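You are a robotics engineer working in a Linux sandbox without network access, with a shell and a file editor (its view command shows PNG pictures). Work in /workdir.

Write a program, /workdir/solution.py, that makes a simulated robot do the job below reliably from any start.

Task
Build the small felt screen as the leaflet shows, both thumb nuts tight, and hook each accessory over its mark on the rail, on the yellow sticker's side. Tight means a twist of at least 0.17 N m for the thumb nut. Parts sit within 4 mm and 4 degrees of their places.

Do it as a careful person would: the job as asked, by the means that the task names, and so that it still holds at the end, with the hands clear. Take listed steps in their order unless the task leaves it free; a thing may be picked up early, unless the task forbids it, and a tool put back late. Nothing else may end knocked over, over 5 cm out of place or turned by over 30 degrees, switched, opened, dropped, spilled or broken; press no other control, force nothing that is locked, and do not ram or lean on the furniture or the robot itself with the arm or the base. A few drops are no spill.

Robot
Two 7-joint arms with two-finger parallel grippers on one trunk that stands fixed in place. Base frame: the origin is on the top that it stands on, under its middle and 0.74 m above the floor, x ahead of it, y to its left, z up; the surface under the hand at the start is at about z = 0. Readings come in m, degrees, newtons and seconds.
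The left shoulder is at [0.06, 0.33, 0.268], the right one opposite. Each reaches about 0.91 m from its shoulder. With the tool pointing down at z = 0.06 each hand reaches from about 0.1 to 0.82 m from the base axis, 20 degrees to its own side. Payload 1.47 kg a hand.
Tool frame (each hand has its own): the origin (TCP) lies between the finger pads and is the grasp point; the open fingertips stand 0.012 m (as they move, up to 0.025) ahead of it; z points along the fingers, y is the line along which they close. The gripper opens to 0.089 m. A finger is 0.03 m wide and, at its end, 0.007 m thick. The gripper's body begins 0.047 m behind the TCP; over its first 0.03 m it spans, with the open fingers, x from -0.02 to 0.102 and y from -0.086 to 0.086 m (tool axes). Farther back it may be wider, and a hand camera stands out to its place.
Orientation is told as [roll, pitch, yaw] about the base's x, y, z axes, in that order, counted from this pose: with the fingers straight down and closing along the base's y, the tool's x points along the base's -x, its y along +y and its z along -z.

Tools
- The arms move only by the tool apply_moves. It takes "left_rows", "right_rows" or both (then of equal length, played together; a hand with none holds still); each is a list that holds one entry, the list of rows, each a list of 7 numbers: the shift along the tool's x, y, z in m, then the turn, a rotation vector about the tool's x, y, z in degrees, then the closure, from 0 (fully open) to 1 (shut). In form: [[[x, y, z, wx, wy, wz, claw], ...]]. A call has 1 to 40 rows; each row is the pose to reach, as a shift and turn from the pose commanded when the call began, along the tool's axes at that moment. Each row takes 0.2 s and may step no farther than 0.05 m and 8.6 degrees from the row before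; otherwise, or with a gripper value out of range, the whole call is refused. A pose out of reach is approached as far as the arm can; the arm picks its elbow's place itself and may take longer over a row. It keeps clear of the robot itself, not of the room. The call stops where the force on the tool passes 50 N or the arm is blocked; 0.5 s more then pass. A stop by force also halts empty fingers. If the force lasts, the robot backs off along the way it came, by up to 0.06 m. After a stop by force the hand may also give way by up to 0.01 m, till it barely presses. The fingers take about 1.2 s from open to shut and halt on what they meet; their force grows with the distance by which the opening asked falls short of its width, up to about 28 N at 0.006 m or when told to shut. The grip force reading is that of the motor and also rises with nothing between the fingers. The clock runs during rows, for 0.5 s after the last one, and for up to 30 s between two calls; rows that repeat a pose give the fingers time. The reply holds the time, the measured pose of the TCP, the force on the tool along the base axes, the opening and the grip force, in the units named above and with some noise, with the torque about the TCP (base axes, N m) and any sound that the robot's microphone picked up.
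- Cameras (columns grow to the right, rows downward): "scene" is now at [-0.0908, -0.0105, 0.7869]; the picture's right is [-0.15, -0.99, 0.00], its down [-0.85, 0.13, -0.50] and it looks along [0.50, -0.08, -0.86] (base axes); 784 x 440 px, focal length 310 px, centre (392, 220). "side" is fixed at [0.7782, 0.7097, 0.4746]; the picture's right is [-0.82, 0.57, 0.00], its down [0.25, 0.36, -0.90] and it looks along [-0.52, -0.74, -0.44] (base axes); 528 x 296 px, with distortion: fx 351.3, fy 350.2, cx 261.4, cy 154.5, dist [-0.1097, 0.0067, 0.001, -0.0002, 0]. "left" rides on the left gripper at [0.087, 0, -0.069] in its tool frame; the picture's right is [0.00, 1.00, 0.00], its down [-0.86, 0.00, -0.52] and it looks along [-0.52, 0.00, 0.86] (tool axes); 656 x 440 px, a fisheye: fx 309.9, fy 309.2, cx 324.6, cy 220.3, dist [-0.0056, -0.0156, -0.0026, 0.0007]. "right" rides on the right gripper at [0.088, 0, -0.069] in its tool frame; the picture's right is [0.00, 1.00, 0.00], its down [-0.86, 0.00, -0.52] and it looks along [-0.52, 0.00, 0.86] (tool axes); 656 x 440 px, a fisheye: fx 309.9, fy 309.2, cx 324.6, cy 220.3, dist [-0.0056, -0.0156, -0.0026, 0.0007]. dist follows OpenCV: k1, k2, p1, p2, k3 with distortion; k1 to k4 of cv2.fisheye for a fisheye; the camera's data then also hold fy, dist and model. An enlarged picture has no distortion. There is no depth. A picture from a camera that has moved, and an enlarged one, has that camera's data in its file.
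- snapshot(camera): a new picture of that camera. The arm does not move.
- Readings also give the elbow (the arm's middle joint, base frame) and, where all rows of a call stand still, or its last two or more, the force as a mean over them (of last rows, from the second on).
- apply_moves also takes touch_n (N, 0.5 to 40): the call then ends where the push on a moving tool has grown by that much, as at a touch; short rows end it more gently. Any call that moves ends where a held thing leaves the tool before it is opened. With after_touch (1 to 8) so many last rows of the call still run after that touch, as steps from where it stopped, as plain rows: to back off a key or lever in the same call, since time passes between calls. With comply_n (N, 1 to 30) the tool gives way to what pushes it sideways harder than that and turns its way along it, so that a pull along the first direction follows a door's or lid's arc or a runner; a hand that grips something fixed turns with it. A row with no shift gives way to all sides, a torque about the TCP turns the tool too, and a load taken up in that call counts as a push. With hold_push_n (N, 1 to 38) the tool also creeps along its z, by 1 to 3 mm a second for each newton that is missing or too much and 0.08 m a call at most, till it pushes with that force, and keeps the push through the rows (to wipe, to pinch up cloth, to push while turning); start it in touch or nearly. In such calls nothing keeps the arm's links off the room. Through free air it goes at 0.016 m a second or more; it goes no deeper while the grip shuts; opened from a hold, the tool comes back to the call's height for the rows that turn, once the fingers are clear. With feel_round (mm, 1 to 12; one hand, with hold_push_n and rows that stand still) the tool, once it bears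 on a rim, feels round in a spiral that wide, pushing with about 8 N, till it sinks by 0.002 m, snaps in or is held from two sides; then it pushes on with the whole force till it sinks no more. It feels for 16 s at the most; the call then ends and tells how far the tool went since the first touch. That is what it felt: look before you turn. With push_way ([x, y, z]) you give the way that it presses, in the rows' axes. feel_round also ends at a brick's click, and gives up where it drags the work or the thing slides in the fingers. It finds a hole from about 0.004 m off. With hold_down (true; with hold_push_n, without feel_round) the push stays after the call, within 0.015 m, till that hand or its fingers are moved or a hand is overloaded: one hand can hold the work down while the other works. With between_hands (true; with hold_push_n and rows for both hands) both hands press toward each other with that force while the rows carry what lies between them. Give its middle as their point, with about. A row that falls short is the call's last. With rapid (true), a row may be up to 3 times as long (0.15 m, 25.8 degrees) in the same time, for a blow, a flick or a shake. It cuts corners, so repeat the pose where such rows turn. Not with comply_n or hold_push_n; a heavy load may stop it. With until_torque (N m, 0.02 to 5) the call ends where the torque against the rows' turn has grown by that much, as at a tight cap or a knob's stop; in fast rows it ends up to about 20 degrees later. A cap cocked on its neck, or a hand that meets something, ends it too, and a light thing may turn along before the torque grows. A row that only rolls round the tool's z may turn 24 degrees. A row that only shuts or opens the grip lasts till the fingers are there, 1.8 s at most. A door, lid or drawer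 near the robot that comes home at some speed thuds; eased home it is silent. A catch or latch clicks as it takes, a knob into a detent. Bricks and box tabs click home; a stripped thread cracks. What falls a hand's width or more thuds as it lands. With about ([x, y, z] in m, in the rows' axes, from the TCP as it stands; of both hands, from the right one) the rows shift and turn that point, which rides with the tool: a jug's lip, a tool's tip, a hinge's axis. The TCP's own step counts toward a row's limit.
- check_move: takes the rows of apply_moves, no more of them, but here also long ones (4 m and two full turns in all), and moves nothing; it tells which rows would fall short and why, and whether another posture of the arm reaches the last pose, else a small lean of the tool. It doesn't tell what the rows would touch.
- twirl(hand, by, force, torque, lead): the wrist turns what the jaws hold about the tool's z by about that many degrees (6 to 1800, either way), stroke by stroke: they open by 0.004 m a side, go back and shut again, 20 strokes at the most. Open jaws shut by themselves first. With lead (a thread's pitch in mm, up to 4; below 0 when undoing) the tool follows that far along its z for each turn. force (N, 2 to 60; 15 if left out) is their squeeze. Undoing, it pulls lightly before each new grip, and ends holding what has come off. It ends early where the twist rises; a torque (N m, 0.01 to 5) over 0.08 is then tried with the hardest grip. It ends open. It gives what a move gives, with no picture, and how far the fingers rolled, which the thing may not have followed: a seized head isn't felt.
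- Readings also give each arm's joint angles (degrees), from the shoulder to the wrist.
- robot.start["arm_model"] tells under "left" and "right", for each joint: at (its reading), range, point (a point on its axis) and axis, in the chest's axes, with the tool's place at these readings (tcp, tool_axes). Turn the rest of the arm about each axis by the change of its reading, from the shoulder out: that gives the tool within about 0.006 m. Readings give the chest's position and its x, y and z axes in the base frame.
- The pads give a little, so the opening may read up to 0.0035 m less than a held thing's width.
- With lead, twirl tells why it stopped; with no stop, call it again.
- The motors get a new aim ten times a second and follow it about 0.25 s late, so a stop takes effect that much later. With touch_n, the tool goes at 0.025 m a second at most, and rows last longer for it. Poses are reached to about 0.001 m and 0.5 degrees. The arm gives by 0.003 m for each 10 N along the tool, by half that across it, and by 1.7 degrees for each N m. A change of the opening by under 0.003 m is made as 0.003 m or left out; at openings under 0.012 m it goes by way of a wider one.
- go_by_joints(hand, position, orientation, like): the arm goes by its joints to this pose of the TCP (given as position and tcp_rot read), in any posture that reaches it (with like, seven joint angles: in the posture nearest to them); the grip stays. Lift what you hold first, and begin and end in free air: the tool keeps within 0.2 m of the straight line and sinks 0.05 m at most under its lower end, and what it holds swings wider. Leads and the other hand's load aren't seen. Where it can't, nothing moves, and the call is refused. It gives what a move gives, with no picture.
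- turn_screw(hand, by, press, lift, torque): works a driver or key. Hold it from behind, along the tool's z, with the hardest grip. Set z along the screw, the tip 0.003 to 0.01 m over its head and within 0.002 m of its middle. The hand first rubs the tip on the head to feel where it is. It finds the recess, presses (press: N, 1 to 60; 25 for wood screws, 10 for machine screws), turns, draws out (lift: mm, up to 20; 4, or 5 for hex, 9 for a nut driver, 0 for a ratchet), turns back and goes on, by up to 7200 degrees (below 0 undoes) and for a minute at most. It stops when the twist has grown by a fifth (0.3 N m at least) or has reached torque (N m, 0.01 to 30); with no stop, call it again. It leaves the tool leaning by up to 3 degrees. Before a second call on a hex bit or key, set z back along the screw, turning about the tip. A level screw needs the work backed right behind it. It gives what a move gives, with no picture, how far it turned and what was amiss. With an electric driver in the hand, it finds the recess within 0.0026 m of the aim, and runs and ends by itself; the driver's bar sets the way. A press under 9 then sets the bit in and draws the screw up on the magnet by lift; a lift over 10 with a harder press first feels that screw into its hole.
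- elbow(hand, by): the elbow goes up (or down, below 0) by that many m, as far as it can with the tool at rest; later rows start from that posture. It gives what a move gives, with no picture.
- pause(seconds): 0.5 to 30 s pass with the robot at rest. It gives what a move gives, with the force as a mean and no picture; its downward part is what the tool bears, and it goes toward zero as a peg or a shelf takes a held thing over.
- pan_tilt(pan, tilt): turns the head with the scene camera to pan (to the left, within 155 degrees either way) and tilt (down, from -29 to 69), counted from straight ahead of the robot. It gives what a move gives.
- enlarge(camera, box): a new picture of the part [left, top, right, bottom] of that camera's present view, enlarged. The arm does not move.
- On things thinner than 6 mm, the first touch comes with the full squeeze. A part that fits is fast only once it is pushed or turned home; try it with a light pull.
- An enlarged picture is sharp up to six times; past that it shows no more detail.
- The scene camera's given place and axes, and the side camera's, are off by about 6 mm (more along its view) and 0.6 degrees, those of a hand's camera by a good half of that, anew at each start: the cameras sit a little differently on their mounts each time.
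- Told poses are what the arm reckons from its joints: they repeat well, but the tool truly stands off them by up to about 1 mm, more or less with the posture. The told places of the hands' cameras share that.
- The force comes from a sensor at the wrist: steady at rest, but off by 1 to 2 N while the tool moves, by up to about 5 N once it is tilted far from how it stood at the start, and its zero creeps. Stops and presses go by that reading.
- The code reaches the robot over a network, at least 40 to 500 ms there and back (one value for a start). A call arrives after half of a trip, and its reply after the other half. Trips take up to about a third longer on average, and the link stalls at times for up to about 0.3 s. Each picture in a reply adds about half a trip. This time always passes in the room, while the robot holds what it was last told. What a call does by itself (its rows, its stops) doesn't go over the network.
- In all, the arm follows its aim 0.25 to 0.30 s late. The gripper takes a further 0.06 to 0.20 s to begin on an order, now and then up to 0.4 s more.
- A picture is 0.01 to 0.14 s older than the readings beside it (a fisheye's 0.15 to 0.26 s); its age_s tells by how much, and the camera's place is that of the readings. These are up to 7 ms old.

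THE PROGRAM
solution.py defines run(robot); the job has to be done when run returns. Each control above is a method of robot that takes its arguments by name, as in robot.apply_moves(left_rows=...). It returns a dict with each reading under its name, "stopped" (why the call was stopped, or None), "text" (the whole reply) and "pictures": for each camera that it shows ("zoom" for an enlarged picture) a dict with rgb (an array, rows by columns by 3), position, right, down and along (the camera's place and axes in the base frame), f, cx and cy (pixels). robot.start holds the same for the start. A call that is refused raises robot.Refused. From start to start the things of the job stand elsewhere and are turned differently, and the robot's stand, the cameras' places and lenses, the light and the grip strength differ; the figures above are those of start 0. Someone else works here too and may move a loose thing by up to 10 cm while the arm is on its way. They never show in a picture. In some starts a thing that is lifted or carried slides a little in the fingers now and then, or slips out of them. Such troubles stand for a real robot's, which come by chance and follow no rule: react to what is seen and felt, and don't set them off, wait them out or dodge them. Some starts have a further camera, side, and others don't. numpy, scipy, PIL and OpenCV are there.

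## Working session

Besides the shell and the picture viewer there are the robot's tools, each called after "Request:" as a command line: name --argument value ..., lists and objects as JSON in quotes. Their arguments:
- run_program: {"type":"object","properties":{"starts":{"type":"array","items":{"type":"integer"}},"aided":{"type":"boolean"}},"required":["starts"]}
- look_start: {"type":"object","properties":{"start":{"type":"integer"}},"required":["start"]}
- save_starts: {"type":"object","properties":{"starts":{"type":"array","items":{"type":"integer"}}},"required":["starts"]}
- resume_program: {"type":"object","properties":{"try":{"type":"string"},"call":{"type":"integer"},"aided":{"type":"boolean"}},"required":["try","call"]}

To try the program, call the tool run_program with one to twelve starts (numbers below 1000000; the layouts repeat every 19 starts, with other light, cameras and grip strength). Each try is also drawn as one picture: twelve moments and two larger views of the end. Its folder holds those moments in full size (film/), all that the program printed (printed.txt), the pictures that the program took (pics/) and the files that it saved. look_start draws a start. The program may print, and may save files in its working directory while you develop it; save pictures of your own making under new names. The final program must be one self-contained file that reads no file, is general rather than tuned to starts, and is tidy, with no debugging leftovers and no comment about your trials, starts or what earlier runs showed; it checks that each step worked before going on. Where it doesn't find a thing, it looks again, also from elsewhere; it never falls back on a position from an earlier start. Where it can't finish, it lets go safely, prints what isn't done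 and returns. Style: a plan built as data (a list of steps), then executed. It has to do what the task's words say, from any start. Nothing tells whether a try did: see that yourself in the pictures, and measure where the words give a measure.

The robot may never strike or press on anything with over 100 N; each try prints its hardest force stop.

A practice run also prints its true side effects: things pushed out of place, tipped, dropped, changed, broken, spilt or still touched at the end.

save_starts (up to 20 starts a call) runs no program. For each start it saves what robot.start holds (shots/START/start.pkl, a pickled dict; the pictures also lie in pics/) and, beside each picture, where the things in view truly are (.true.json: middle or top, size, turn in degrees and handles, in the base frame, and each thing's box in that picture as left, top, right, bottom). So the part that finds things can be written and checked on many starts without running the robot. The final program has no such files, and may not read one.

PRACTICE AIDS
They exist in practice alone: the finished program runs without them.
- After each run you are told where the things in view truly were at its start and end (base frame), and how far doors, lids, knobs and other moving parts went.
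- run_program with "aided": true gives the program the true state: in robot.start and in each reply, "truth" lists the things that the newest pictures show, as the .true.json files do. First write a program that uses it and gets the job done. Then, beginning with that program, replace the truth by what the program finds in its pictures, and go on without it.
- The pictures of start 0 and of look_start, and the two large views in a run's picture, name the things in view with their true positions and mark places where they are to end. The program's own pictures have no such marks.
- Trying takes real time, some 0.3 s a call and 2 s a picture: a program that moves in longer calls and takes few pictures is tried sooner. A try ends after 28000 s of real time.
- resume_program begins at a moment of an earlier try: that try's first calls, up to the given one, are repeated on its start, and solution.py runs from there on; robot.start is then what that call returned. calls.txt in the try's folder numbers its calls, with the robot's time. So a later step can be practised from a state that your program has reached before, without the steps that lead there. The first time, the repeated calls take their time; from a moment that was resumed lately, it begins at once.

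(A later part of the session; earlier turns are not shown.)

```bash
cd /workdir; cat dev/src/0*.py dev/src/10_*.py dev/src/20_*.py 2>/dev/null
```

```text
"""Builds the small felt screen of the leaflet and hangs its four accessories on the rail.

The parts are found by matching their models to the pictures. The job is the list PLAN; each
step fetches one part, lines it up with its place by the hand's camera, sets it in by touch and
checks the result. Lengths are in m and angles in degrees, except where a name or a comment says mm.
"""
import collections
import functools
import itertools
from dataclasses import dataclass

import cv2
import numpy as np
from scipy.spatial import Delaunay
from scipy.spatial.transform import Rotation

MM = 0.001
FULL_OPENING = 0.0888


class Setback(Exception):
    """An attempt did not work out; the step may be tried again."""


class Refusal(Setback):
    """The robot did not accept a call, and nothing moved."""


class Mishap(Setback):
    """A setback that came by chance and says nothing against the way that was chosen."""


# ---------------------------------------------------------------- poses (4 x 4 matrices)

def frame(x=0.0, y=0.0, z=0.0, yaw=0.0, pitch=0.0, roll=0.0):
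    pose = np.eye(4)
    pose[:3, :3] = Rotation.from_euler("xyz", [roll, pitch, yaw], degrees=True).as_matrix()
    pose[:3, 3] = x, y, z
    return pose


def nudge(vector):
    """The pose of a shift and a rotation vector in radians."""
    pose = np.eye(4)
    pose[:3, :3] = cv2.Rodrigues(np.asarray(vector[3:6], float))[0]
    pose[:3, 3] = vector[:3]
    return pose


def as_vector(pose):
    return np.r_[pose[:3, 3], Rotation.from_matrix(pose[:3, :3]).as_rotvec()]


def inverse(pose):
    return np.linalg.inv(pose)


def carry(pose, points):
    return np.asarray(points, float) @ pose[:3, :3].T + pose[:3, 3]


def carry_all(poses, points):
    return points @ poses[:, :3, :3].transpose(0, 2, 1) + poses[:, None, :3, 3]


def shifted(pose, shift):
    moved = pose.copy()
    moved[:3, 3] += shift
    return moved


def raised(pose, height):
    return shifted(pose, [0.0, 0.0, height])


def heading(pose):
    return np.degrees(np.arctan2(pose[1, 0], pose[0, 0]))


def level(pose, z=0.0):
    """The pose set upright at a height."""
    return frame(*pose[:2, 3], z, heading(pose))


def gap_between(a, b):
    """Distance and angle between two poses."""
    step = as_vector(inverse(a) @ b)
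    return np.linalg.norm(step[:3]), np.degrees(np.linalg.norm(step[3:]))


def lengths(vectors):
    return np.linalg.norm(vectors, axis=-1)


def wrap(angle):
    return (angle + 180.0) % 360.0 - 180.0


FINGERS_DOWN = np.diag([-1.0, 1.0, -1.0, 1.0])


# ---------------------------------------------------------------- models of the parts

class Shape:
    """A rigid thing as boxes and upright cylinders, with the edges and colours that a camera sees.

    The building methods take mm.
    """

    def __init__(self, colour=None):
        self.colour = colour
        self.boxes = np.zeros((0, 2, 3))
        self.drums = []
        self.points = np.zeros((0, 3))
        self.tangents = np.zeros((0, 3))
        self.labels = np.zeros(0, int)
        self.spots = []
        self.members = [self]

    def add_edges(self, points, tangents, labels=0):
        """Points with the same label belong to one edge."""
        labels = np.broadcast_to(labels, len(points)) + self.labels.max(initial=0) + 1
        self.points = np.vstack([self.points, points])
        self.tangents = np.vstack([self.tangents, np.broadcast_to(tangents, np.shape(points))])
        self.labels = np.r_[self.labels, labels]

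    def line(self, start, end):
        start, end = np.array(start, float), np.array(end, float)
        length = np.linalg.norm(end - start)
        count = int(np.clip(length / 3, 3, 36))
        share = np.linspace(0, 1, 2 * count + 1)[1::2, None] * 0.9 + 0.05
        self.add_edges((start + share * (end - start)) * MM, (end - start) / length, np.arange(count) // 18)

    def rectangle(self, xs, ys, z):
        for x in xs:
            self.line((x, ys[0], z), (x, ys[1], z))
        for y in ys:
            self.line((xs[0], y, z), (xs[1], y, z))

    def circle(self, x, y, z, radius, count=24):
        angle = np.linspace(0, 2 * np.pi, count, endpoint=False)
        ring = np.c_[np.cos(angle), np.sin(angle), 0 * angle]
        self.add_edges((ring * radius + (x, y, z)) * MM, np.cross([0, 0, 1], ring), np.arange(count) * 4 // count)

    def box(self, xs, ys, zs, edges="top bottom sides", inset=0.15):
        """A solid; its edges are drawn in a little because they are rounded."""
        self.boxes = np.vstack([self.boxes, [np.array([xs, ys, zs]).T * MM]])
        xs, ys, zs = ((low + inset, high - inset) for low, high in (xs, ys, zs))
        if "top" in edges:
            self.rectangle(xs, ys, zs[1])
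        if "bottom" in edges:
            self.rectangle(xs, ys, zs[0])
        if "sides" in edges:
            for x, y in itertools.product(xs, ys):
                self.line((x, y, zs[0]), (x, y, zs[1]))

    def drum(self, radius, low, high):
        self.drums.append((0.0, 0.0, low * MM, high * MM, radius * MM))

    def paint(self, colour, xs, ys, zs):
        self.spots += [(colour, np.array(spot) * MM) for spot in itertools.product(xs, ys, zs)]

    def include(self, other, pose):
        """Adds another shape; one with solids may be turned by quarter turns only."""
        self.add_edges(carry(pose, other.points), other.tangents @ pose[:3, :3].T, other.labels)
        self.spots += [(colour, carry(pose, spot)) for colour, spot in other.spots]
        self.boxes = np.vstack([self.boxes, np.sort(carry(pose, other.boxes), axis=1)])
        self.drums += [(*carry(pose, (x, y, low)), carry(pose, (x, y, high))[2], radius)
                       for x, y, low, high, radius in other.drums]
        self.members += other.members

    def solids(self):
        """All solids as boxes."""
        drums = [[(x - r, y - r, low), (x + r, y + r, high)] for x, y, low, high, r in self.drums]
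        return np.array([*self.boxes, *drums]).reshape(-1, 2, 3)

    def corners(self):
        return np.array([c for box in self.solids() for c in itertools.product(*box.T)])

    def skin(self):
        """Points all over the solids' faces."""
        grids = []
        for low, high in self.solids():
            ticks = [np.linspace(a, b, int((b - a) / (11 * MM)) + 2) for a, b in zip(low, high)]
            grid = np.array(list(itertools.product(*ticks)))
            grids.append(grid[((grid == low) | (grid == high)).any(1)])
        return np.vstack(grids)

    def hides(self, points, eye, grow=-0.45 * MM):
        """Which of the points this shape covers from the eye; all in the shape's axes."""
        ray = eye - points
        ray[np.abs(ray) < 1e-9] = 1e-9
        hidden = np.zeros(len(points), bool)
        for low, high in self.boxes:
            a, b = (low - grow - points) / ray, (high + grow - points) / ray
            enter, leave = np.minimum(a, b).max(1), np.maximum(a, b).min(1)
            hidden |= (enter < leave) & (leave > 0) & (enter < 1)
        for x, y, low, high, radius in self.drums:
            a, b = (low - grow - points[:, 2]) / ray[:, 2], (high + grow - points[:, 2]) / ray[:, 2]
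            enter, leave = np.maximum(np.minimum(a, b), 0), np.minimum(np.maximum(a, b), 1)
            start, way = points[:, :2] - (x, y), ray[:, :2]
            nearest = np.clip(-(start * way).sum(1) / (way ** 2).sum(1), enter, leave)
            hidden |= (enter < leave) & (lengths(start + nearest[:, None] * way) < radius + grow)
        return hidden

    def edges_from(self, eye):
        """Points, tangents and labels of the edges that show from the eye."""
        points, tangents, labels = [self.points], [self.tangents], [self.labels]
        for x, y, low, high, radius in self.drums:
            distance = np.hypot(eye[0] - x, eye[1] - y)
            for side in (-1, 1) if distance > 3 * radius else ():
                angle = np.arctan2(eye[1] - y, eye[0] - x) + side * np.arccos(radius / distance)
                heights = np.linspace(low, high, 10)[1:-1]
                points.append([(x + radius * np.cos(angle), y + radius * np.sin(angle), z) for z in heights])
                tangents.append([(0, 0, 1)] * len(heights))
                labels.append([labels[-1][-1] + 1] * len(heights))
        points, tangents, labels = np.vstack(points), np.vstack(tangents), np.concatenate(labels)
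        shown = ~self.hides(points, eye)
        return points[shown], tangents[shown], labels[shown]


def span(middle, size):
    return middle - size / 2, middle + size / 2


def foot_shape():
    shape = Shape("dark")
    shape.box(span(0, 350), span(0, 105), (2, 10), "top bottom", 0.25)
    for x in (-150, 150):
        for side in (-1, 1):
            shape.box(span(x + side * 15.25, 4), span(12.5, 28.5), (10, 32), "")
            shape.box(span(x, 34.5), span(12.5 + side * 12.25, 4), (10, 32), "")
        shape.rectangle(span(x, 27.4), span(12.5, 21.1), 31.7)
        shape.rectangle(span(x, 33.9), span(12.5, 27.8), 31.7)
        shape.rectangle(span(x, 34.5), span(12.5, 28.5), 10.1)
    shape.rectangle((-30, 30), (-47.6, -33.3), 10.4)
    shape.paint("yellow", (0, -22, 22), (-40.5,), (10,))
    shape.paint("dark", (-165, 165, -110, 110, -50, 50), (44, -40), (10,))
    return shape


def post_shape():
    shape = Shape()
    for side in (-1, 1):
        shape.box(span(0, 26), span(side * 7.6, 4.8), (0, 155), inset=0.1)
    shape.box(span(0, 14), span(0, 10.4), (0, 155), "")
    for x, z in itertools.product((-6.9, 6.9), (0.1, 154.9)):
        shape.line((x, -5, z), (x, 5, z))
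    shape.drum(3, 155, 177)
    shape.circle(0, 0, 177.9, 2.0, 10)
    shape.paint("plain", (0, -9, 9), (-7, 7), (150,))
    return shape


def panel_shape(colour, thickness=9):
    shape = Shape(colour if colour in HUES else None)
    shape.box(span(0, 284), span(0, thickness), (0, 66), inset=0.1)
    shape.paint(colour, (0, -132, 132, -90, 90, -45, 45), (0,), (63, 35))
    return shape


def rail_shape():
    shape = Shape()
    shape.box(span(0, 330), span(0, 20), (0, 14), "top bottom", 0.25)
    for x in (-150, 150):
        shape.circle(x, 0, 14, 4.25, 12)
    for x in (-96, -32, 32, 96):
        shape.rectangle(span(x, 16), span(0, 9), 14.1)
    shape.paint("dark", (32, -96, 96, -32), (0,), (14,))
    shape.paint("light", (-125, -64, 0, 64, 125), (0,), (14,))
    return shape


def nut_shape():
    shape = Shape("dark")
    shape.drum(7.8, 0, 11)
    shape.drum(12.3, 11, 21.7)
    shape.circle(0, 0, 0.1, 7.8, 20)
    shape.circle(0, 0, 11.2, 12.2, 28)
    shape.circle(0, 0, 21.5, 12.2, 28)
    shape.paint("dark", (0, -6, 6), (0, -6, 6), (21,))
    return shape


def accessory_shape(colour, width, height, depth, rim):
    """The origin lies under the middle of the hook's gap, and y points to the hook's lip."""
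    shape, xs, front = Shape(colour), span(0, width), -13.5 - depth
    shape.box(xs, (-13.5, 13.5), (height - 3, height), "top", 0.2)
    shape.box(xs, (-13.5, -10.5), (0, height - 3), "sides", 0.2)
    shape.box(xs, (10.5, 13.5), (height - 17, height - 3), "bottom sides", 0.2)
    for x in xs:
        shape.line((x * 0.99, -10, height - 2.8), (x * 0.99, 10, height - 2.8))
    if rim:
        shape.box(xs, (front, -13.5), (0, rim), inset=0.55)
    else:
        shape.box(xs, (front, -13.5), (0, 6), "top bottom", 0.2)
        shape.box(xs, (front, front + 6), (6, 24), "top sides", 0.2)
    across = (4 - width / 2, width / 2 - 4)
    shape.paint(colour, (0,), (0,), (height,))
    shape.paint(colour, across, (front + 4, -18), (rim or 6,))
    shape.paint(colour, across, (9, -9), (height,))
    shape.paint(colour, across, (front + 4, -15), (4,))
    return shape


def post_holder_shape():
    shape = Shape()
    shape.box(span(0, 60), span(0, 120), (0, 12), "top bottom")
    for y in (-35, 35):
        shape.box(span(0, 40), span(y, 34), (12, 28), "top")
    shape.paint("wood", (0,), (0,), (12,))
    shape.paint("wood", (-25, 25), (-54, 54, 0), (12,))
    return shape


def panel_holder_shape():
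    shape = Shape()
    shape.box(span(0, 140), span(0, 80), (0, 12), "bottom")
    for y in (-33, -15, 15, 33):
        shape.box(span(0, 140), span(y, 8), (12, 28), "")
    return shape


def leaflet_shape():
    """The leaning sheet with its printed frames, on the steps of a solid wedge; y runs to its back."""
    shape, sheet = Shape(), Shape()
    sheet.rectangle((10, 192), (18, 75), 0)
    sheet.rectangle((-197, 0, 197), (10, 275), 0)
    sheet.rectangle((-197, 197), (98, 187), 0)
    for colour, x in (("green", 120), ("red", 52), ("yellow", 86), ("purple", 155)):
        sheet.paint(colour, (x,), (42,), (0,))
    sheet.paint("dark", (22, 180), (28,), (0,))
    sheet.paint("light", (-180, -20), (30, 80), (0,))
    shape.include(sheet, frame(0, -97.5 * MM, 0, roll=62))
    for low in range(0, 265, 22):
        shape.box(span(0, 420), (-96.5 + (low + 22) * 0.53, 96.5), (low, low + 22), "")
    return shape


def fingertip_reach(opening):
    """How far the fingertips stand ahead of the TCP."""
    return np.sqrt(0.055 ** 2 - (opening / 2 - 0.009) ** 2) - 0.0298


@functools.lru_cache(None)
def gripper_shape(opening, camera=True):
    """The gripper in the tool's axes."""
    shape, tip, inner = Shape(), fingertip_reach(opening) / MM, opening / 2 / MM
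    for side in (-1, 1):
        for half, ys, zs in ((16, (0, 7), (tip - 42, tip)), (10, (7, 13), (tip - 42, tip - 10)),
                             (16, (4, 18), (tip - 70, tip - 40)), (8, (18, 50 - inner / 6), (-85, tip - 50))):
            shape.box((-half, half), sorted(side * (inner + y) for y in ys), zs, "")
    shape.box((-26, 32), (-52, 52), (-85, -47), "")
    shape.box((-37, 37), (-52, 52), (-160, -85), "")
    shape.box((-57, -37), (-20, 20), (-122, -81), "")
    if camera:
        shape.box((37, 80), (-6, 6), (-128, -88), "")
        shape.box((77, 113), (-13, 13), (-101, -65), "")
    return shape
```

```bash
cd /workdir; cat dev/src/30_*.py
```

```text
# ---------------------------------------------------------------- pictures and model matching

HUES = {"red": (0, 16), "wood": (32, 14), "yellow": (47, 16), "green": (140, 30),
        "blue": (212, 18), "purple": (266, 22)}


def ramp(values, low, high):
    return np.clip((values - low) / (high - low), 0, 1)


class View:
    """A camera at a pose; covers() lists the (shape, pose) of all that may stand in its way."""

    def __init__(self, data, eye, covers=list):
        self.size = np.array(np.shape(data["rgb"])[1::-1])
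        self.eye = eye
        self.covers = covers
        self.focal = np.array([data["f"], data.get("fy", data["f"])], float)
        self.centre = np.array([data["cx"], data["cy"]], float) - 0.5
        self.fisheye = np.array(data["dist"]) if data.get("model") == "fisheye" else None

    def project(self, points):
        local = (points - self.eye[:3, 3]) @ self.eye[:3, :3]
        if self.fisheye is None:
            return local[..., :2] / np.maximum(local[..., 2:], 1e-3) * self.focal + self.centre
        radius = lengths(local[..., :2]) + 1e-12
        angle = np.arctan2(radius, local[..., 2])
        bent = angle * np.polyval([*self.fisheye[::-1], 1], angle ** 2)
        return local[..., :2] * (bent / radius)[..., None] * self.focal + self.centre

    def inside(self, pixels, margin=0.0):
        return ((pixels > margin) & (pixels < self.size - 1 - margin)).all(-1)

    def shows(self, points, own, margin=2.0):
        """Which points lie in the picture with nothing in front of them but their own shape."""
        shown = self.inside(self.project(points), margin)
        for shape, pose in self.covers():
            if shape not in own.members and shown.any():
                back = inverse(pose)
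                shown[shown] = ~shape.hides(carry(back, points[shown]), carry(back, self.eye[:3, 3]), 0.8 * MM)
        return shown

    def pixel_size(self, place):
        return np.linalg.norm(place - self.eye[:3, 3]) / self.focal[0]


class Picture(View):
    def __init__(self, data, eye, covers=list):
        super().__init__(data, eye, covers)
        self.rgb = np.asarray(data["rgb"], np.float32)
        self.white = self.table_colour()
        self.tones = cv2.GaussianBlur(100 * np.sqrt(self.rgb / self.white + 0.02), (0, 0), 0.9)
        self.tints = {}

    def table_colour(self):
        pixels = self.rgb[::4, ::4].reshape(-1, 3) + 1
        level = pixels.mean(1)
        light = pixels[level >= 0.72 * np.percentile(level, 90)]
        return np.median(light, axis=0)

    @staticmethod
    def sample(image, pixels):
        pixels = np.clip(pixels, -9, 9999).astype(np.float32)
        return cv2.remap(image, pixels[..., 0], pixels[..., 1], cv2.INTER_LINEAR)

    def tint(self, colour):
        """How well each pixel goes with the colour, from 0 to 1."""
        if colour not in self.tints:
            balanced = cv2.GaussianBlur((self.rgb / self.white).astype(np.float32), (0, 0), 1.0)
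            hue, strength, level = cv2.split(cv2.cvtColor(balanced, cv2.COLOR_RGB2HSV))
            plain = ramp(strength * np.minimum(level / 0.3, 1), 0.4, 0.25)
            if colour in HUES:
                middle, width = HUES[colour]
                least = {"yellow": 0.45, "wood": 0.2}.get(colour, 0.22)
                match = ramp(np.abs(wrap(hue - middle)), 1.5 * width, 0.8 * width)
                match *= ramp(strength, least, least + 0.12) * ramp(level, 0.08, 0.16)
            else:
                match = plain * {"dark": ramp(level, 0.68, 0.52), "light": ramp(level, 0.45, 0.7),
                                 "grey": ramp(level, 0.9, 0.72) * ramp(level, 0.1, 0.2),
                                 "plain": ramp(level, 0.2, 0.35)}[colour]
            self.tints[colour] = match.astype(np.float32)
        return self.tints[colour]

    def look_up(self, image, pixels, *layer):
        """The image's values at the pixels, and a half for those outside."""
        cells = np.clip(np.rint(pixels), 0, self.size - 1).astype(int)
        return np.where(self.inside(pixels), image[(*layer, cells[..., 1], cells[..., 0])], 0.5)

    def colour_at(self, colour, points):
        return self.look_up(self.tint(colour), self.project(points))

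    def edge_layers(self, slack):
        """For eight directions, how clearly an edge runs that way within slack pixels."""
        across, down = (cv2.Sobel(self.tones, cv2.CV_32F, *way) / 8 for way in ((1, 0), (0, 1)))
        noise = max(np.percentile(lengths(across), 40), 0.25)
        disc = cv2.getStructuringElement(cv2.MORPH_ELLIPSE, (2 * int(slack) + 1,) * 2)
        layers = []
        for angle in np.arange(8) * np.pi / 8:
            change = lengths(down * np.cos(angle) - across * np.sin(angle))
            change -= 1.2 * lengths(across * np.cos(angle) + down * np.sin(angle))
            layer = cv2.dilate(np.sqrt(ramp(change, 1.5 * noise, 5 * noise + 4)), disc)
            layers.append(cv2.GaussianBlur(layer, (0, 0), 0.4 * slack + 0.3))
        return np.array(layers)

    def match_edges(self, shape, pose, reach):
        """Looks for the shape's edges within reach of where the pose puts them.

        Gives for each edge point in view its place, how far the picture's edge lies off (m),
        how that distance changes as the point moves, how distinct the edge is (0 for none), and
        how many points share its edge.
        """
        points, tangents, labels = shape.edges_from(carry(inverse(pose), self.eye[:3, 3]))
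        points, tangents = carry(pose, points), tangents @ pose[:3, :3].T
        shown = self.shows(points, shape, 5)
        points, tangents, labels = points[shown], tangents[shown], labels[shown]
        if not len(points):
            return points, np.zeros(0), points, np.zeros(0), labels
        pixels = self.project(points)
        slopes = np.stack([self.project(points + step) - pixels for step in np.eye(3) * 1e-5], -1) / 1e-5
        along = np.einsum("nij,nj->ni", slopes, tangents)
        along /= lengths(along)[:, None] + 1e-9
        normal = along[:, ::-1] * (1, -1)
        levers = np.einsum("ni,nij->nj", normal, slopes)
        scale = lengths(levers)
        width = max(reach * np.median(scale), 1.5)
        steps = np.arange(-np.ceil(width) - 2, np.ceil(width) + 2.1, 0.5)
        line = pixels[:, None] + steps[:, None] * normal[:, None]
        profile = np.mean([self.sample(self.tones, line + k * along[:, None]) for k in (-3, -1.5, 0, 1.5, 3)], 0)
        change, steps = lengths(profile[:, 2:] - profile[:, :-2]), steps[1:-1]
        before, here, after = change[:, :-2], change[:, 1:-1], change[:, 2:]
        steps = steps[1:-1]
        peaks = (here >= before) & (here > after) & (np.abs(steps) <= width) & self.inside(line[:, 2:-2], 2)
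        rating = peaks * np.sqrt(here) * np.exp(-0.7 * (steps / width) ** 2)
        best = np.arange(len(points)), rating.argmax(1)
        bend = np.minimum(before[best] - 2 * here[best] + after[best], -1e-6)
        offset = steps[best[1]] + 0.25 * np.clip((before[best] - after[best]) / bend, -2, 2)
        noise = max(np.percentile(change, 30), 0.25)
        distinct = ramp(here[best], 2 * noise, 6 * noise + 1.5) * peaks[best]
        return points, offset / scale, levers / scale[:, None], distinct, np.bincount(labels)[labels]

    def spill(self, shape, pose):
        """How much of the shape's own colour there is just outside its outline."""
        if not shape.colour:
            return 0.0
        mask = np.zeros(self.size[::-1], np.uint8)
        for pixels in self.project(carry(pose, shape.corners())).reshape(-1, 8, 2):
            cv2.fillConvexPoly(mask, cv2.convexHull(np.clip(pixels, -9999, 9999).astype(np.int32)), 1)
        away = cv2.distanceTransform(1 - mask, cv2.DIST_L2, 3) * self.pixel_size(pose[:3, 3])
        ring = self.tint(shape.colour)[(away > 2.5 * MM) & (away < 8 * MM)]
        return ring.mean() if len(ring) else 0.0

    def edge_agreement(self, shape, pose):
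        """How well the picture's edges confirm the shape at this pose, from 0 to 1, and the share
        of the shape's edges that is in view."""
        slack = max(0.5 * MM, 0.8 * self.pixel_size(pose[:3, 3]))
        points, offset, _, distinct, _ = self.match_edges(shape, pose, 2.5 * slack)
        if len(points) < 8:
            return 0.0, 0.0
        return (np.mean(ramp(distinct, 0, 0.5) * (np.abs(offset) < slack)),
                len(points) / len(shape.edges_from(carry(inverse(pose), self.eye[:3, 3]))[0]))

    def colour_agreement(self, shape, pose):
        spots = carry(pose, [spot for _, spot in shape.spots])
        return np.mean([self.colour_at(shape.spots[index][0], spots[index])
                        for index in np.flatnonzero(self.shows(spots, shape))] or [1.0])


def rate(pictures, shape, pose):
    """The pictures' agreement with the shape's edges, weighted by how much each shows of them."""
    ratings, shares = np.transpose([picture.edge_agreement(shape, pose) for picture in pictures])
    return float(ratings @ shares / max(shares.sum(), 1e-3))


def search(picture, shape, guess, distance, angle, count=4):
    """The few poses that look most like the shape, among those that lie as the guess does but are
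    shifted over the table by up to distance and turned about the vertical by up to angle."""
    anchor = carry(guess, shape.spots[0][1])
    pixel = picture.pixel_size(anchor)
    step = np.clip(distance / 12, 1 * MM, 3.5 * MM)
    ticks = np.arange(-distance, distance + step / 2, step)
    places = anchor + np.stack(np.meshgrid(ticks, ticks, [0.0]), -1).reshape(-1, 3)
    places = places[picture.colour_at(shape.spots[0][0], places) > 0.3]
    if distance > 0.05:
        places = places[picture.shows(places, shape) & (places[:, 0] > 0.02)]
    radius = lengths((carry(guess, shape.points) - anchor)[:, :2]).max()
    turns = np.linspace(-angle, angle, 2 * int(np.radians(angle) * radius / step / 1.3) + 1)
    turned = np.array([frame(yaw=turn) @ shifted(guess, -anchor) for turn in turns])
    place, turn = np.indices((len(places), len(turns))).reshape(2, -1)
    misses = np.zeros(len(place))
    for index, (colour, spot) in enumerate(shape.spots[1:]):
        misses += 1 - picture.colour_at(colour, places[place] + carry_all(turned, spot[None])[turn, 0])
        keep = np.argsort(misses, kind="stable")[:max(12000, len(misses) // 2)]
        keep = keep[misses[keep] < 1.2 + 0.3 * index]
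        place, turn, misses = place[keep], turn[keep], misses[keep]
    poses = turned[turn[:20000]]
    poses[:, :3, 3] += places[place[:20000]]
    if not len(poses):
        return []
    ratings = rate_edges(picture, shape, poses, max(0.7 * step / pixel, 1)) - 0.5 * misses[:20000] / len(shape.spots)
    corners, best = carry_all(poses, shape.corners()[[0, -1]]), []
    while len(best) < count and ratings.max() > 0:
        best.append(poses[ratings.argmax()])
        ratings[lengths(corners - corners[ratings.argmax()]).max(1) < 3.5 * step] = 0
    return best


def rate_edges(picture, shape, poses, slack):
    """How well the picture's edges go with the shape at each of many poses."""
    layers, ratings = picture.edge_layers(slack), np.zeros(len(poses))
    eyes = np.einsum("nji,nj->ni", poses[:, :3, :3], picture.eye[:3, 3] - poses[:, :3, 3])
    _, groups = np.unique(np.rint(4 * eyes / lengths(eyes)[:, None]), axis=0, return_inverse=True)
    for group in range(groups.max() + 1):
        members = np.flatnonzero(groups == group)
        points, tangents, _ = shape.edges_from(eyes[members].mean(0))
        points = points[::len(points) // 90 + 1]
        tangents = tangents[::len(tangents) // 90 + 1]
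        pixels = picture.project(carry_all(poses[members], points))
        way = picture.project(carry_all(poses[members], points + 1e-4 * tangents)) - pixels
        direction = np.rint(np.arctan2(way[..., 1], way[..., 0]) * 8 / np.pi).astype(int) % 8
        ratings[members] = picture.look_up(layers, pixels, direction).mean(1)
    return ratings


def edge_equations(picture, shape, pose, reach):
    """Edge points with weighted offsets and levers; points far off or faint count for little."""
    points, offset, levers, distinct, company = picture.match_edges(shape, pose, reach)
    spread = max(0.3 * reach, 0.15 * MM, 0.3 * picture.pixel_size(pose[:3, 3]))
    weight = np.sqrt(distinct / (1 + (offset / spread) ** 2) * 2 / np.maximum(company, 3)) / spread
    return points, offset * weight, levers * weight[:, None]


def moment_rows(points, levers, pose):
    """How the offsets change with a small shift and turn of a body, in the axes of its pose."""
    return np.c_[levers @ pose[:3, :3], np.cross(points - pose[:3, 3], levers) @ pose[:3, :3]]


def narrowing(reach):
    """Search widths from reach down to half a millimetre, each used twice."""
    count = max(2, int(np.log(reach / (0.5 * MM)) / np.log(1.6)) + 1)
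    return np.repeat(np.geomspace(reach, 0.5 * MM, count), 2)


def fit(pictures, shape, guess, doubt, reach, pivot=None):
    """The pose near the guess at which the shape's edges lie on those of the pictures.

    doubt tells how far the guess may be off, in mm along and degrees about the axes of the pivot,
    which are the base's axes at the shape's origin unless given.
    """
    pivot = frame(*guess[:3, 3]) if pivot is None else pivot
    inner = inverse(pivot) @ guess
    stiffness = np.diag(1 / np.r_[np.array(doubt[:3]) * MM, np.radians(doubt[3:])])
    moved = pivot
    for width in narrowing(reach):
        rows, wanted = [stiffness], [-stiffness @ as_vector(inverse(pivot) @ moved)]
        for picture in pictures:
            points, offset, levers = edge_equations(picture, shape, moved @ inner, width)
            rows.append(moment_rows(points, levers, moved))
            wanted.append(offset)
        moved = moved @ nudge(np.linalg.lstsq(np.vstack(rows), np.concatenate(wanted), rcond=None)[0])
    return moved @ inner


def fit_mount(pictures, shape, poses):
    """Finds how a hand's camera sits off its told place, from views of one thing on the table
    and the pose that each of them gives for it.

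    Each view may also be shifted a little by itself, as the arm's readings are not exact.
    Gives the camera's correction and the thing's pose.
    """
    doubt = np.r_[[4 * MM] * 3, [0.006] * 3, 0.02, 0.02, 1e-5, 1e-5, 1e-5, 0.1, [0.35 * MM] * 3 * len(poses)]
    state = np.r_[np.zeros(12), np.ravel([(poses[0] - pose)[:3, 3] for pose in poses])]
    told, upright = [picture.eye for picture in pictures], frame(*poses[0][:2, 3])
    state[14::3] -= poses[0][2, 3]
    for width in narrowing(2.5 * MM):
        place = upright @ nudge(state[6:12])
        placed = place @ frame(yaw=heading(poses[0]))
        rows, wanted = [np.diag(1 / doubt)], [-state / doubt]
        for index, picture in enumerate(pictures):
            own = slice(12 + 3 * index, 15 + 3 * index)
            picture.eye = shifted(told[index] @ nudge(state[:6]), state[own])
            points, offset, levers = edge_equations(picture, shape, placed, width)
            block = np.zeros((len(points), len(doubt)))
            block[:, :6] = -moment_rows(points, levers, picture.eye)
            block[:, 6:12] = moment_rows(points, levers, place)
            block[:, own] = -levers
            rows.append(block)
            wanted.append(offset)
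        state += np.linalg.lstsq(np.vstack(rows) * doubt, np.concatenate(wanted), rcond=None)[0] * doubt
    log("mount", show(nudge(state[:6])), "own", state[12:] * 1e3)  #D
    return nudge(state[:6]), placed
```

```bash
cd /workdir; cat dev/src/40_*.py dev/src/45_*.py
```

```text
# ---------------------------------------------------------------- the arms

def read_pose(reply, side):
    roll, pitch, yaw = reply[side + "_tcp_rot"]
    return frame(*reply[side + "_position"], yaw, pitch, roll) @ FINGERS_DOWN


def camera_pose(data):
    pose = frame(*data["position"])
    pose[:3, :3] = Rotation.from_matrix(np.transpose([data["right"], data["down"], data["along"]])).as_matrix()
    return pose


class Chain:
    """An arm's joints and links, from the robot's description of them."""

    def __init__(self, start, side):
        model, turn = start["arm_model"][side], np.array(start["chest axes"])
        self.rest = np.array(model["at"])
        self.limits = np.array(model["range"])
        self.points = np.array(model["point"]) @ turn + start["chest position"]
        self.axes = np.array(model["axis"]) @ turn
        self.axes /= lengths(self.axes)[:, None]
        self.twists = np.zeros((7, 4, 4))
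        self.twists[:, :3, :3] = np.cross(np.eye(3), self.axes[:, None])
        self.twists[:, :3, 3] = np.cross(self.points, self.axes)
        self.tool = read_pose(start, side)
        self.shoulder = self.points[1]
        shoulder, upper, elbow, wrist, flange = self.points[[1, 2, 3, 5, 6]]
        forearm = wrist + self.axes[4] * ((elbow - wrist) @ self.axes[4])
        limbs = [(1, shoulder, upper, 0.075), (3, elbow, forearm, 0.07), (3, forearm, wrist, 0.06),
                 (5, flange - 0.03 * self.tool[:3, 2], flange - 0.11 * self.tool[:3, 2], 0.05)]
        self.balls = [(link, np.linspace(a, b, int(lengths(b - a) / 0.05) + 2), radius)
                      for link, a, b, radius in limbs]

    def links(self, joints):
        """How each link has moved since the start, for a list of postures."""
        angles = np.radians(np.atleast_2d(joints) - self.rest)[..., None, None]
        moved = np.eye(4) + np.sin(angles) * self.twists + (1 - np.cos(angles)) * (self.twists @ self.twists)
        for joint in range(1, 7):
            moved[:, joint] = moved[:, joint - 1] @ moved[:, joint]
        return moved

    def tool_poses(self, joints):
        return self.links(joints)[:, 6] @ self.tool

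    def limbs(self, joints):
        """Centres (by posture) and radii of balls that cover the arm."""
        links = self.links(joints)
        centres = [carry_all(links[:, link], points) for link, points, _ in self.balls]
        return np.concatenate(centres, 1), np.concatenate([[radius] * len(p) for _, p, radius in self.balls])

    def postures(self, pose):
        """Postures that reach the pose with room to spare, those with the elbow highest first."""
        x, y = pose[:2, 3] - 0.2 * pose[:2, 2] - self.shoulder[:2]
        swivels = np.array([0.0, -25.0, 25.0, -50.0, 50.0])
        joints = np.tile([np.degrees(np.arctan2(y, x)) * self.axes[0, 2], 0, 0, 120, 0, 60, 0], (len(swivels), 1))
        joints[:, 2] = swivels
        joints[:, 0] -= swivels
        free = [0, 1, 3, 4, 5, 6]
        for turn in range(22):
            links = self.links(joints)
            tools = links[:, 6] @ self.tool
            axes = np.einsum("njab,jb->nja", links[..., :3, :3], self.axes)
            points = np.einsum("njab,jb->nja", links[..., :3, :3], self.points) + links[..., :3, 3]
            twist = Rotation.from_matrix(pose[:3, :3] @ tools[:, :3, :3].transpose(0, 2, 1)).as_rotvec()
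            error = np.c_[pose[:3, 3] - tools[:, :3, 3], 0.2 * twist]
            if turn < 2:
                joints[:, 6] += np.degrees((twist * axes[:, 6]).sum(1))
                continue
            if lengths(error).max() < 0.02 * MM:
                break
            slopes = np.concatenate([np.cross(axes, tools[:, None, :3, 3] - points), 0.2 * axes], 2)[:, free]
            step = np.linalg.solve(slopes @ slopes.transpose(0, 2, 1) + 1e-5 * np.eye(6), slopes @ error[..., None])
            joints[:, free] += np.degrees(step[..., 0] / np.maximum(np.abs(step).max(1) / 0.35, 1))
        joints = wrap(joints)
        spare = np.minimum(joints - self.limits[:, 0], self.limits[:, 1] - joints) > (5, 5, 5, 5, 5, 5, 9)
        return joints[(lengths(error) < 0.2 * MM) & spare.all(1) & (joints[:, 3] > 32) & (np.abs(joints[:, 4]) < 100)]


class Arm:
    """Moves one arm and takes pictures with its camera."""

    def __init__(self, robot, side):
        self.robot, self.side = robot, side
        self.chain = Chain(robot.start, side)
        self.read(robot.start)
        self.aim = self.pose
        self.closure = 0.0
        self.lens = robot.start["pictures"][side]
        self.mount = inverse(self.pose) @ camera_pose(self.lens)
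        self.load = self.hold = None
        self.base = Obstacles()
        self.base.add(frame(*self.chain.shoulder[:2]), (0, 0, 0), (0, 0, 0.15), 0.062)
        self.base.add(frame(*self.chain.shoulder), (0, 0, -0.07), (0, 0, 0), 0.095)

    def read(self, reply):
        self.reply = reply
        self.pose = read_pose(reply, self.side)
        self.joints = np.array(reply[self.side + "_joint angles"], float)
        self.force = np.array(reply.get(self.side + "_mean force", reply[self.side + "_force"]), float)
        self.width = reply[self.side + "_width"]

    def call(self, control, **arguments):
        """Runs one of the robot's controls and tells why it stopped, if it did."""
        try:
            self.read(getattr(self.robot, control)(**arguments))
        except self.robot.Refused as refusal:
            raise Refusal(f"the {self.side} arm cannot do that ({refusal})") from None
        self.aim, stopped = self.pose, self.reply["stopped"]
        log("  " + control, self.side, {k: v for k, v in arguments.items() if np.ndim(v) == 0 and k != "hand"} or "", show(self.pose), self.force, self.width, stopped or "", level=2)  #D
        if self.load and (self.width < 2.5 * MM or "left the tool" in (stopped or "")):
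            thing, self.load = self.load, None
            log("SLIPPED", thing.name, "after", self.reply["t"] - DEBUG["lifted"], "s", show(self.pose @ self.hold), "from", show(thing.pose))  #D
            raise Mishap(f"the {thing.name} slipped out of the fingers")
        return stopped

    def play(self, rows, **options):
        """Runs rows of shift and turn, and keeps track of the pose that the arm aims at."""
        aim, before = self.aim @ nudge(rows[-1]), self.force
        rows = [[*map(float, row[:3]), *map(float, np.degrees(row[3:])), self.closure] for row in rows]
        stopped = self.call("apply_moves", **{self.side + "_rows": [rows]}, **options)
        distance, angle = gap_between(self.pose, aim)
        pressing = lengths(self.force - before) > 1.5 and distance < 8 * MM
        if not stopped and (pressing or (distance < 1.6 * MM and angle < 0.7)):
            self.aim = aim
        return stopped

    def move(self, goal, pace=20 * MM, rest=1, **options):
        """Goes straight to the pose, by pace for each row, and rests there for some rows."""
        way = as_vector(inverse(self.aim) @ goal)
        count = int(np.clip(np.ceil(max(lengths(way[:3]) / pace, np.degrees(lengths(way[3:])) / 6)), 1, 40 - rest))
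        return self.play([way * min(row / count, 1) for row in range(1, count + rest + 1)], **options)

    def reach(self, goal, pace=20 * MM, **options):
        """As move, but the arm has to get there."""
        stopped = self.move(goal, pace, **options)
        distance, angle = gap_between(self.pose, goal)
        if stopped or distance > 3 * MM or angle > 2:
            raise Setback(f"the {self.side} hand fell short ({stopped or 'out of reach'})")

    def steer(self, goal, point, pace=2 * MM, **options):
        """Goes to the pose, and shifts the hand till the point (in its axes) is over its place."""
        aim = goal
        for _ in range(3):
            self.reach(aim, pace, **options)
            miss = (carry(goal, point) - carry(self.pose, point)) * (1, 1, 0)
            if np.abs(miss).max() < 0.55 * MM:
                break
            aim = shifted(aim, miss * 0.8)

    def rise(self, height, pace=8 * MM, **options):
        self.reach(raised(self.aim, height), pace, **options)

    def open_to(self, width):
        self.closure = float(np.clip(1 - width / FULL_OPENING, 0, 1))
        self.play(np.zeros((3, 6)))

    def swing(self, joints):
        """Goes to the posture joint by joint, in hops that are short enough to be nearly straight."""
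        count = int(np.max(np.abs(joints - self.joints) / (35, 25, 35, 30, 35, 35, 120))) + 1
        for hop in np.linspace(self.joints, joints, count + 1)[1:]:
            goal = self.chain.tool_poses(hop)[0]
            turn = Rotation.from_matrix((goal @ FINGERS_DOWN)[:3, :3]).as_euler("xyz", degrees=True)
            try:
                stopped = self.call("go_by_joints", hand=self.side, position=goal[:3, 3].tolist(),
                                    orientation=turn.tolist(), like=hop.tolist())
            except Refusal:
                log("NOTE hop refused", self.side, show(goal))  #D
                stopped = self.move(goal, touch_n=10)
            if stopped or gap_between(self.pose, goal)[0] > 10 * MM:
                raise Setback(f"the {self.side} arm was stopped ({stopped or 'out of reach'})")

    def photograph(self, covers, points=None, margin=15 * MM):
        """The camera's whole view, or an enlarged picture round the points."""
        view = View(self.lens, self.pose @ self.mount)
        if points is None:
            data = self.robot.snapshot(camera=self.side)["pictures"][self.side]
        else:
            points = np.atleast_2d(points)
            pixels = np.clip(view.project(points), 0, view.size)
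            half = np.ptp(pixels, axis=0).max() / 2 + margin / view.pixel_size(points.mean(0))
            half = np.clip(half, 50, view.size[1] / 2)
            middle = np.clip((pixels.min(0) + pixels.max(0)) / 2, half, view.size - half)
            box = [int(value) for value in (*(middle - half), *(middle + half))]
            data = self.robot.enlarge(camera=self.side, box=box)["pictures"]["zoom"]
        hand = [(gripper_shape(round(self.width, 3), camera=False), self.pose)]
        hand += [(self.load.shape, self.pose @ self.hold)] if self.load else []
        return Picture(data, view.eye, lambda: hand + covers())


# ---------------------------------------------------------------- free space

class Obstacles:
    """Boxes with a rounded margin, which also serve as balls and upright rods."""

    def __init__(self):
        self.poses, self.halves, self.radii = np.zeros((0, 4, 4)), np.zeros((0, 3)), np.zeros(0)

    def add(self, pose, low, high, radius=0.0):
        low, high = np.array(low, float), np.array(high, float)
        self.poses = np.vstack([self.poses, [shifted(pose, pose[:3, :3] @ (low + high) / 2)]])
        self.halves = np.vstack([self.halves, (high - low) / 2])
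        self.radii = np.r_[self.radii, radius]

    def add_thing(self, shape, pose):
        for low, high in shape.solids():
            self.add(pose, low, high)
        return self

    def distance(self, points, radii=0.0):
        """The least gap between the points, or balls round them, and the obstacles; 0.1 at most."""
        points, least = points.reshape(-1, 3).T.copy(), 0.1
        radii = np.tile(radii, points.shape[1] // np.size(radii))
        middles = self.poses[:, :3, 3]
        bounds = lengths(middles - np.clip(middles, points.min(1), points.max(1))) - lengths(self.halves) - self.radii
        for index in np.argsort(bounds):
            if bounds[index] - radii.max() > least:
                break
            local = self.poses[index, :3, :3].T @ (points - middles[index, :, None])
            beyond = np.abs(local) - self.halves[index, :, None]
            gaps = np.sqrt((np.maximum(beyond, 0) ** 2).sum(0)) + np.minimum(beyond.max(0), 0) - radii
            least = min(least, gaps.min() - self.radii[index])
        return least


# ---------------------------------------------------------------- the things of the job

@dataclass(eq=False)
class Grip:
    """One way to hold a thing: the tool's pose in the thing's axes."""
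    pose: np.ndarray
    width: float
    cost: float
    for_fitting: bool

    @property
    def opening(self):
        return round(self.width + 13 * MM, 3)


def grips(floor, width, yaws, fitting_tilt, aside=0):
    """Grips with the fingertips down to a height (mm), leaning more and more about the closing line.

    Those that lean by up to fitting_tilt are good for setting the thing into the screen.
    """
    found = []
    for yaw, tilt in itertools.product(yaws, (0, -14, 14, -28, 28, -42, 42)):
        lean = np.sin(np.radians(tilt)) * MM
        tips = frame(y=aside * MM, yaw=yaw) @ frame(-14 * lean, 0, floor * MM + 16 * abs(lean), pitch=tilt)
        pose = tips @ FINGERS_DOWN @ frame(z=-fingertip_reach(width * MM))
        found.append(Grip(pose, width * MM, abs(tilt) / 14, abs(tilt) <= fitting_tilt))
    return found


class Thing:
    """turns are the yaws at which it looks the same, and sights the points (mm) that fix its pose."""

    def __init__(self, shape, turns=(0,), sights=(), grips=()):
        self.shape, self.turns = shape, turns
        self.sights = np.array(sights) * MM
        self.grips = sorted(grips, key=lambda grip: grip.cost)
        self.name = self.pose = None

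    def offset(self, pose, other, points=None):
        """How far the points, or else the corners, at one pose lie from those at the other."""
        points = self.shape.corners() if points is None else points
        return min(lengths(carry(pose @ frame(yaw=turn), points) - carry(other, points)).max() for turn in self.turns)


def accessory(colour, width, height, depth, rim):
    return Thing(accessory_shape(colour, width, height, depth, rim), sights=[(0, -10, height - 10)],
                 grips=grips(height - 14, 27, (0, 180), 28) + grips(height - 30, width, (90, 270), -1, aside=-14))


def make_things():
    both_ways = (0, 180)
    things = {
        "leaflet": Thing(leaflet_shape()),
        "foot": Thing(foot_shape(), sights=[(-150, 12.5, 25), (150, 12.5, 25)]),
        "post holder": Thing(post_holder_shape(), both_ways),
        "panel holder": Thing(panel_holder_shape()),
        "rail": Thing(rail_shape(), both_ways, [(-135, 0, 14), (135, 0, 14)], grips(2, 20, both_ways, 14)),
        "pen cup": accessory("red", 46, 93, 41, 75),
        "card pocket": accessory("yellow", 50, 68, 31, 40),
        "clip dish": accessory("green", 48, 53, 47, 20),
        "headset hook": accessory("purple", 26, 73, 48, 0),
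    }
    for colour in ("grey", "blue"):
        things[colour + " panel"] = Thing(panel_shape(colour), both_ways, [(-135, 0, 55), (135, 0, 55)],
                                          grips(38, 9, both_ways, 14))
    for order in ("first", "second"):
        things[order + " post"] = Thing(post_shape(), both_ways, [(0, 0, 150)],
                                        grips(124, 20, both_ways, 28) + grips(124, 26, (90, 270), 28))
        things[order + " nut"] = Thing(nut_shape(), range(0, 360, 30), [(0, 0, 15)],
                                       grips(6, 25, range(0, 360, 30), 0))
    for name, thing in things.items():
        thing.name = name
    return things


# What is looked for as one group at the start, with each member's place in it.
GROUPS = [
    {"leaflet": frame()},
    {"foot": frame()},
    {"blue panel": frame(0, 0.024, 0.012), "grey panel": frame(0, -0.024, 0.012), "panel holder": frame()},
    {"post holder": frame(), "first post": frame(0, -0.035, 0.012), "second post": frame(0, 0.035, 0.012)},
    *({name: frame()} for name in ("rail", "pen cup", "card pocket", "clip dish", "headset hook",
                                   "first nut", "second nut")),
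]


def leader(group):
    return next(iter(group))
```

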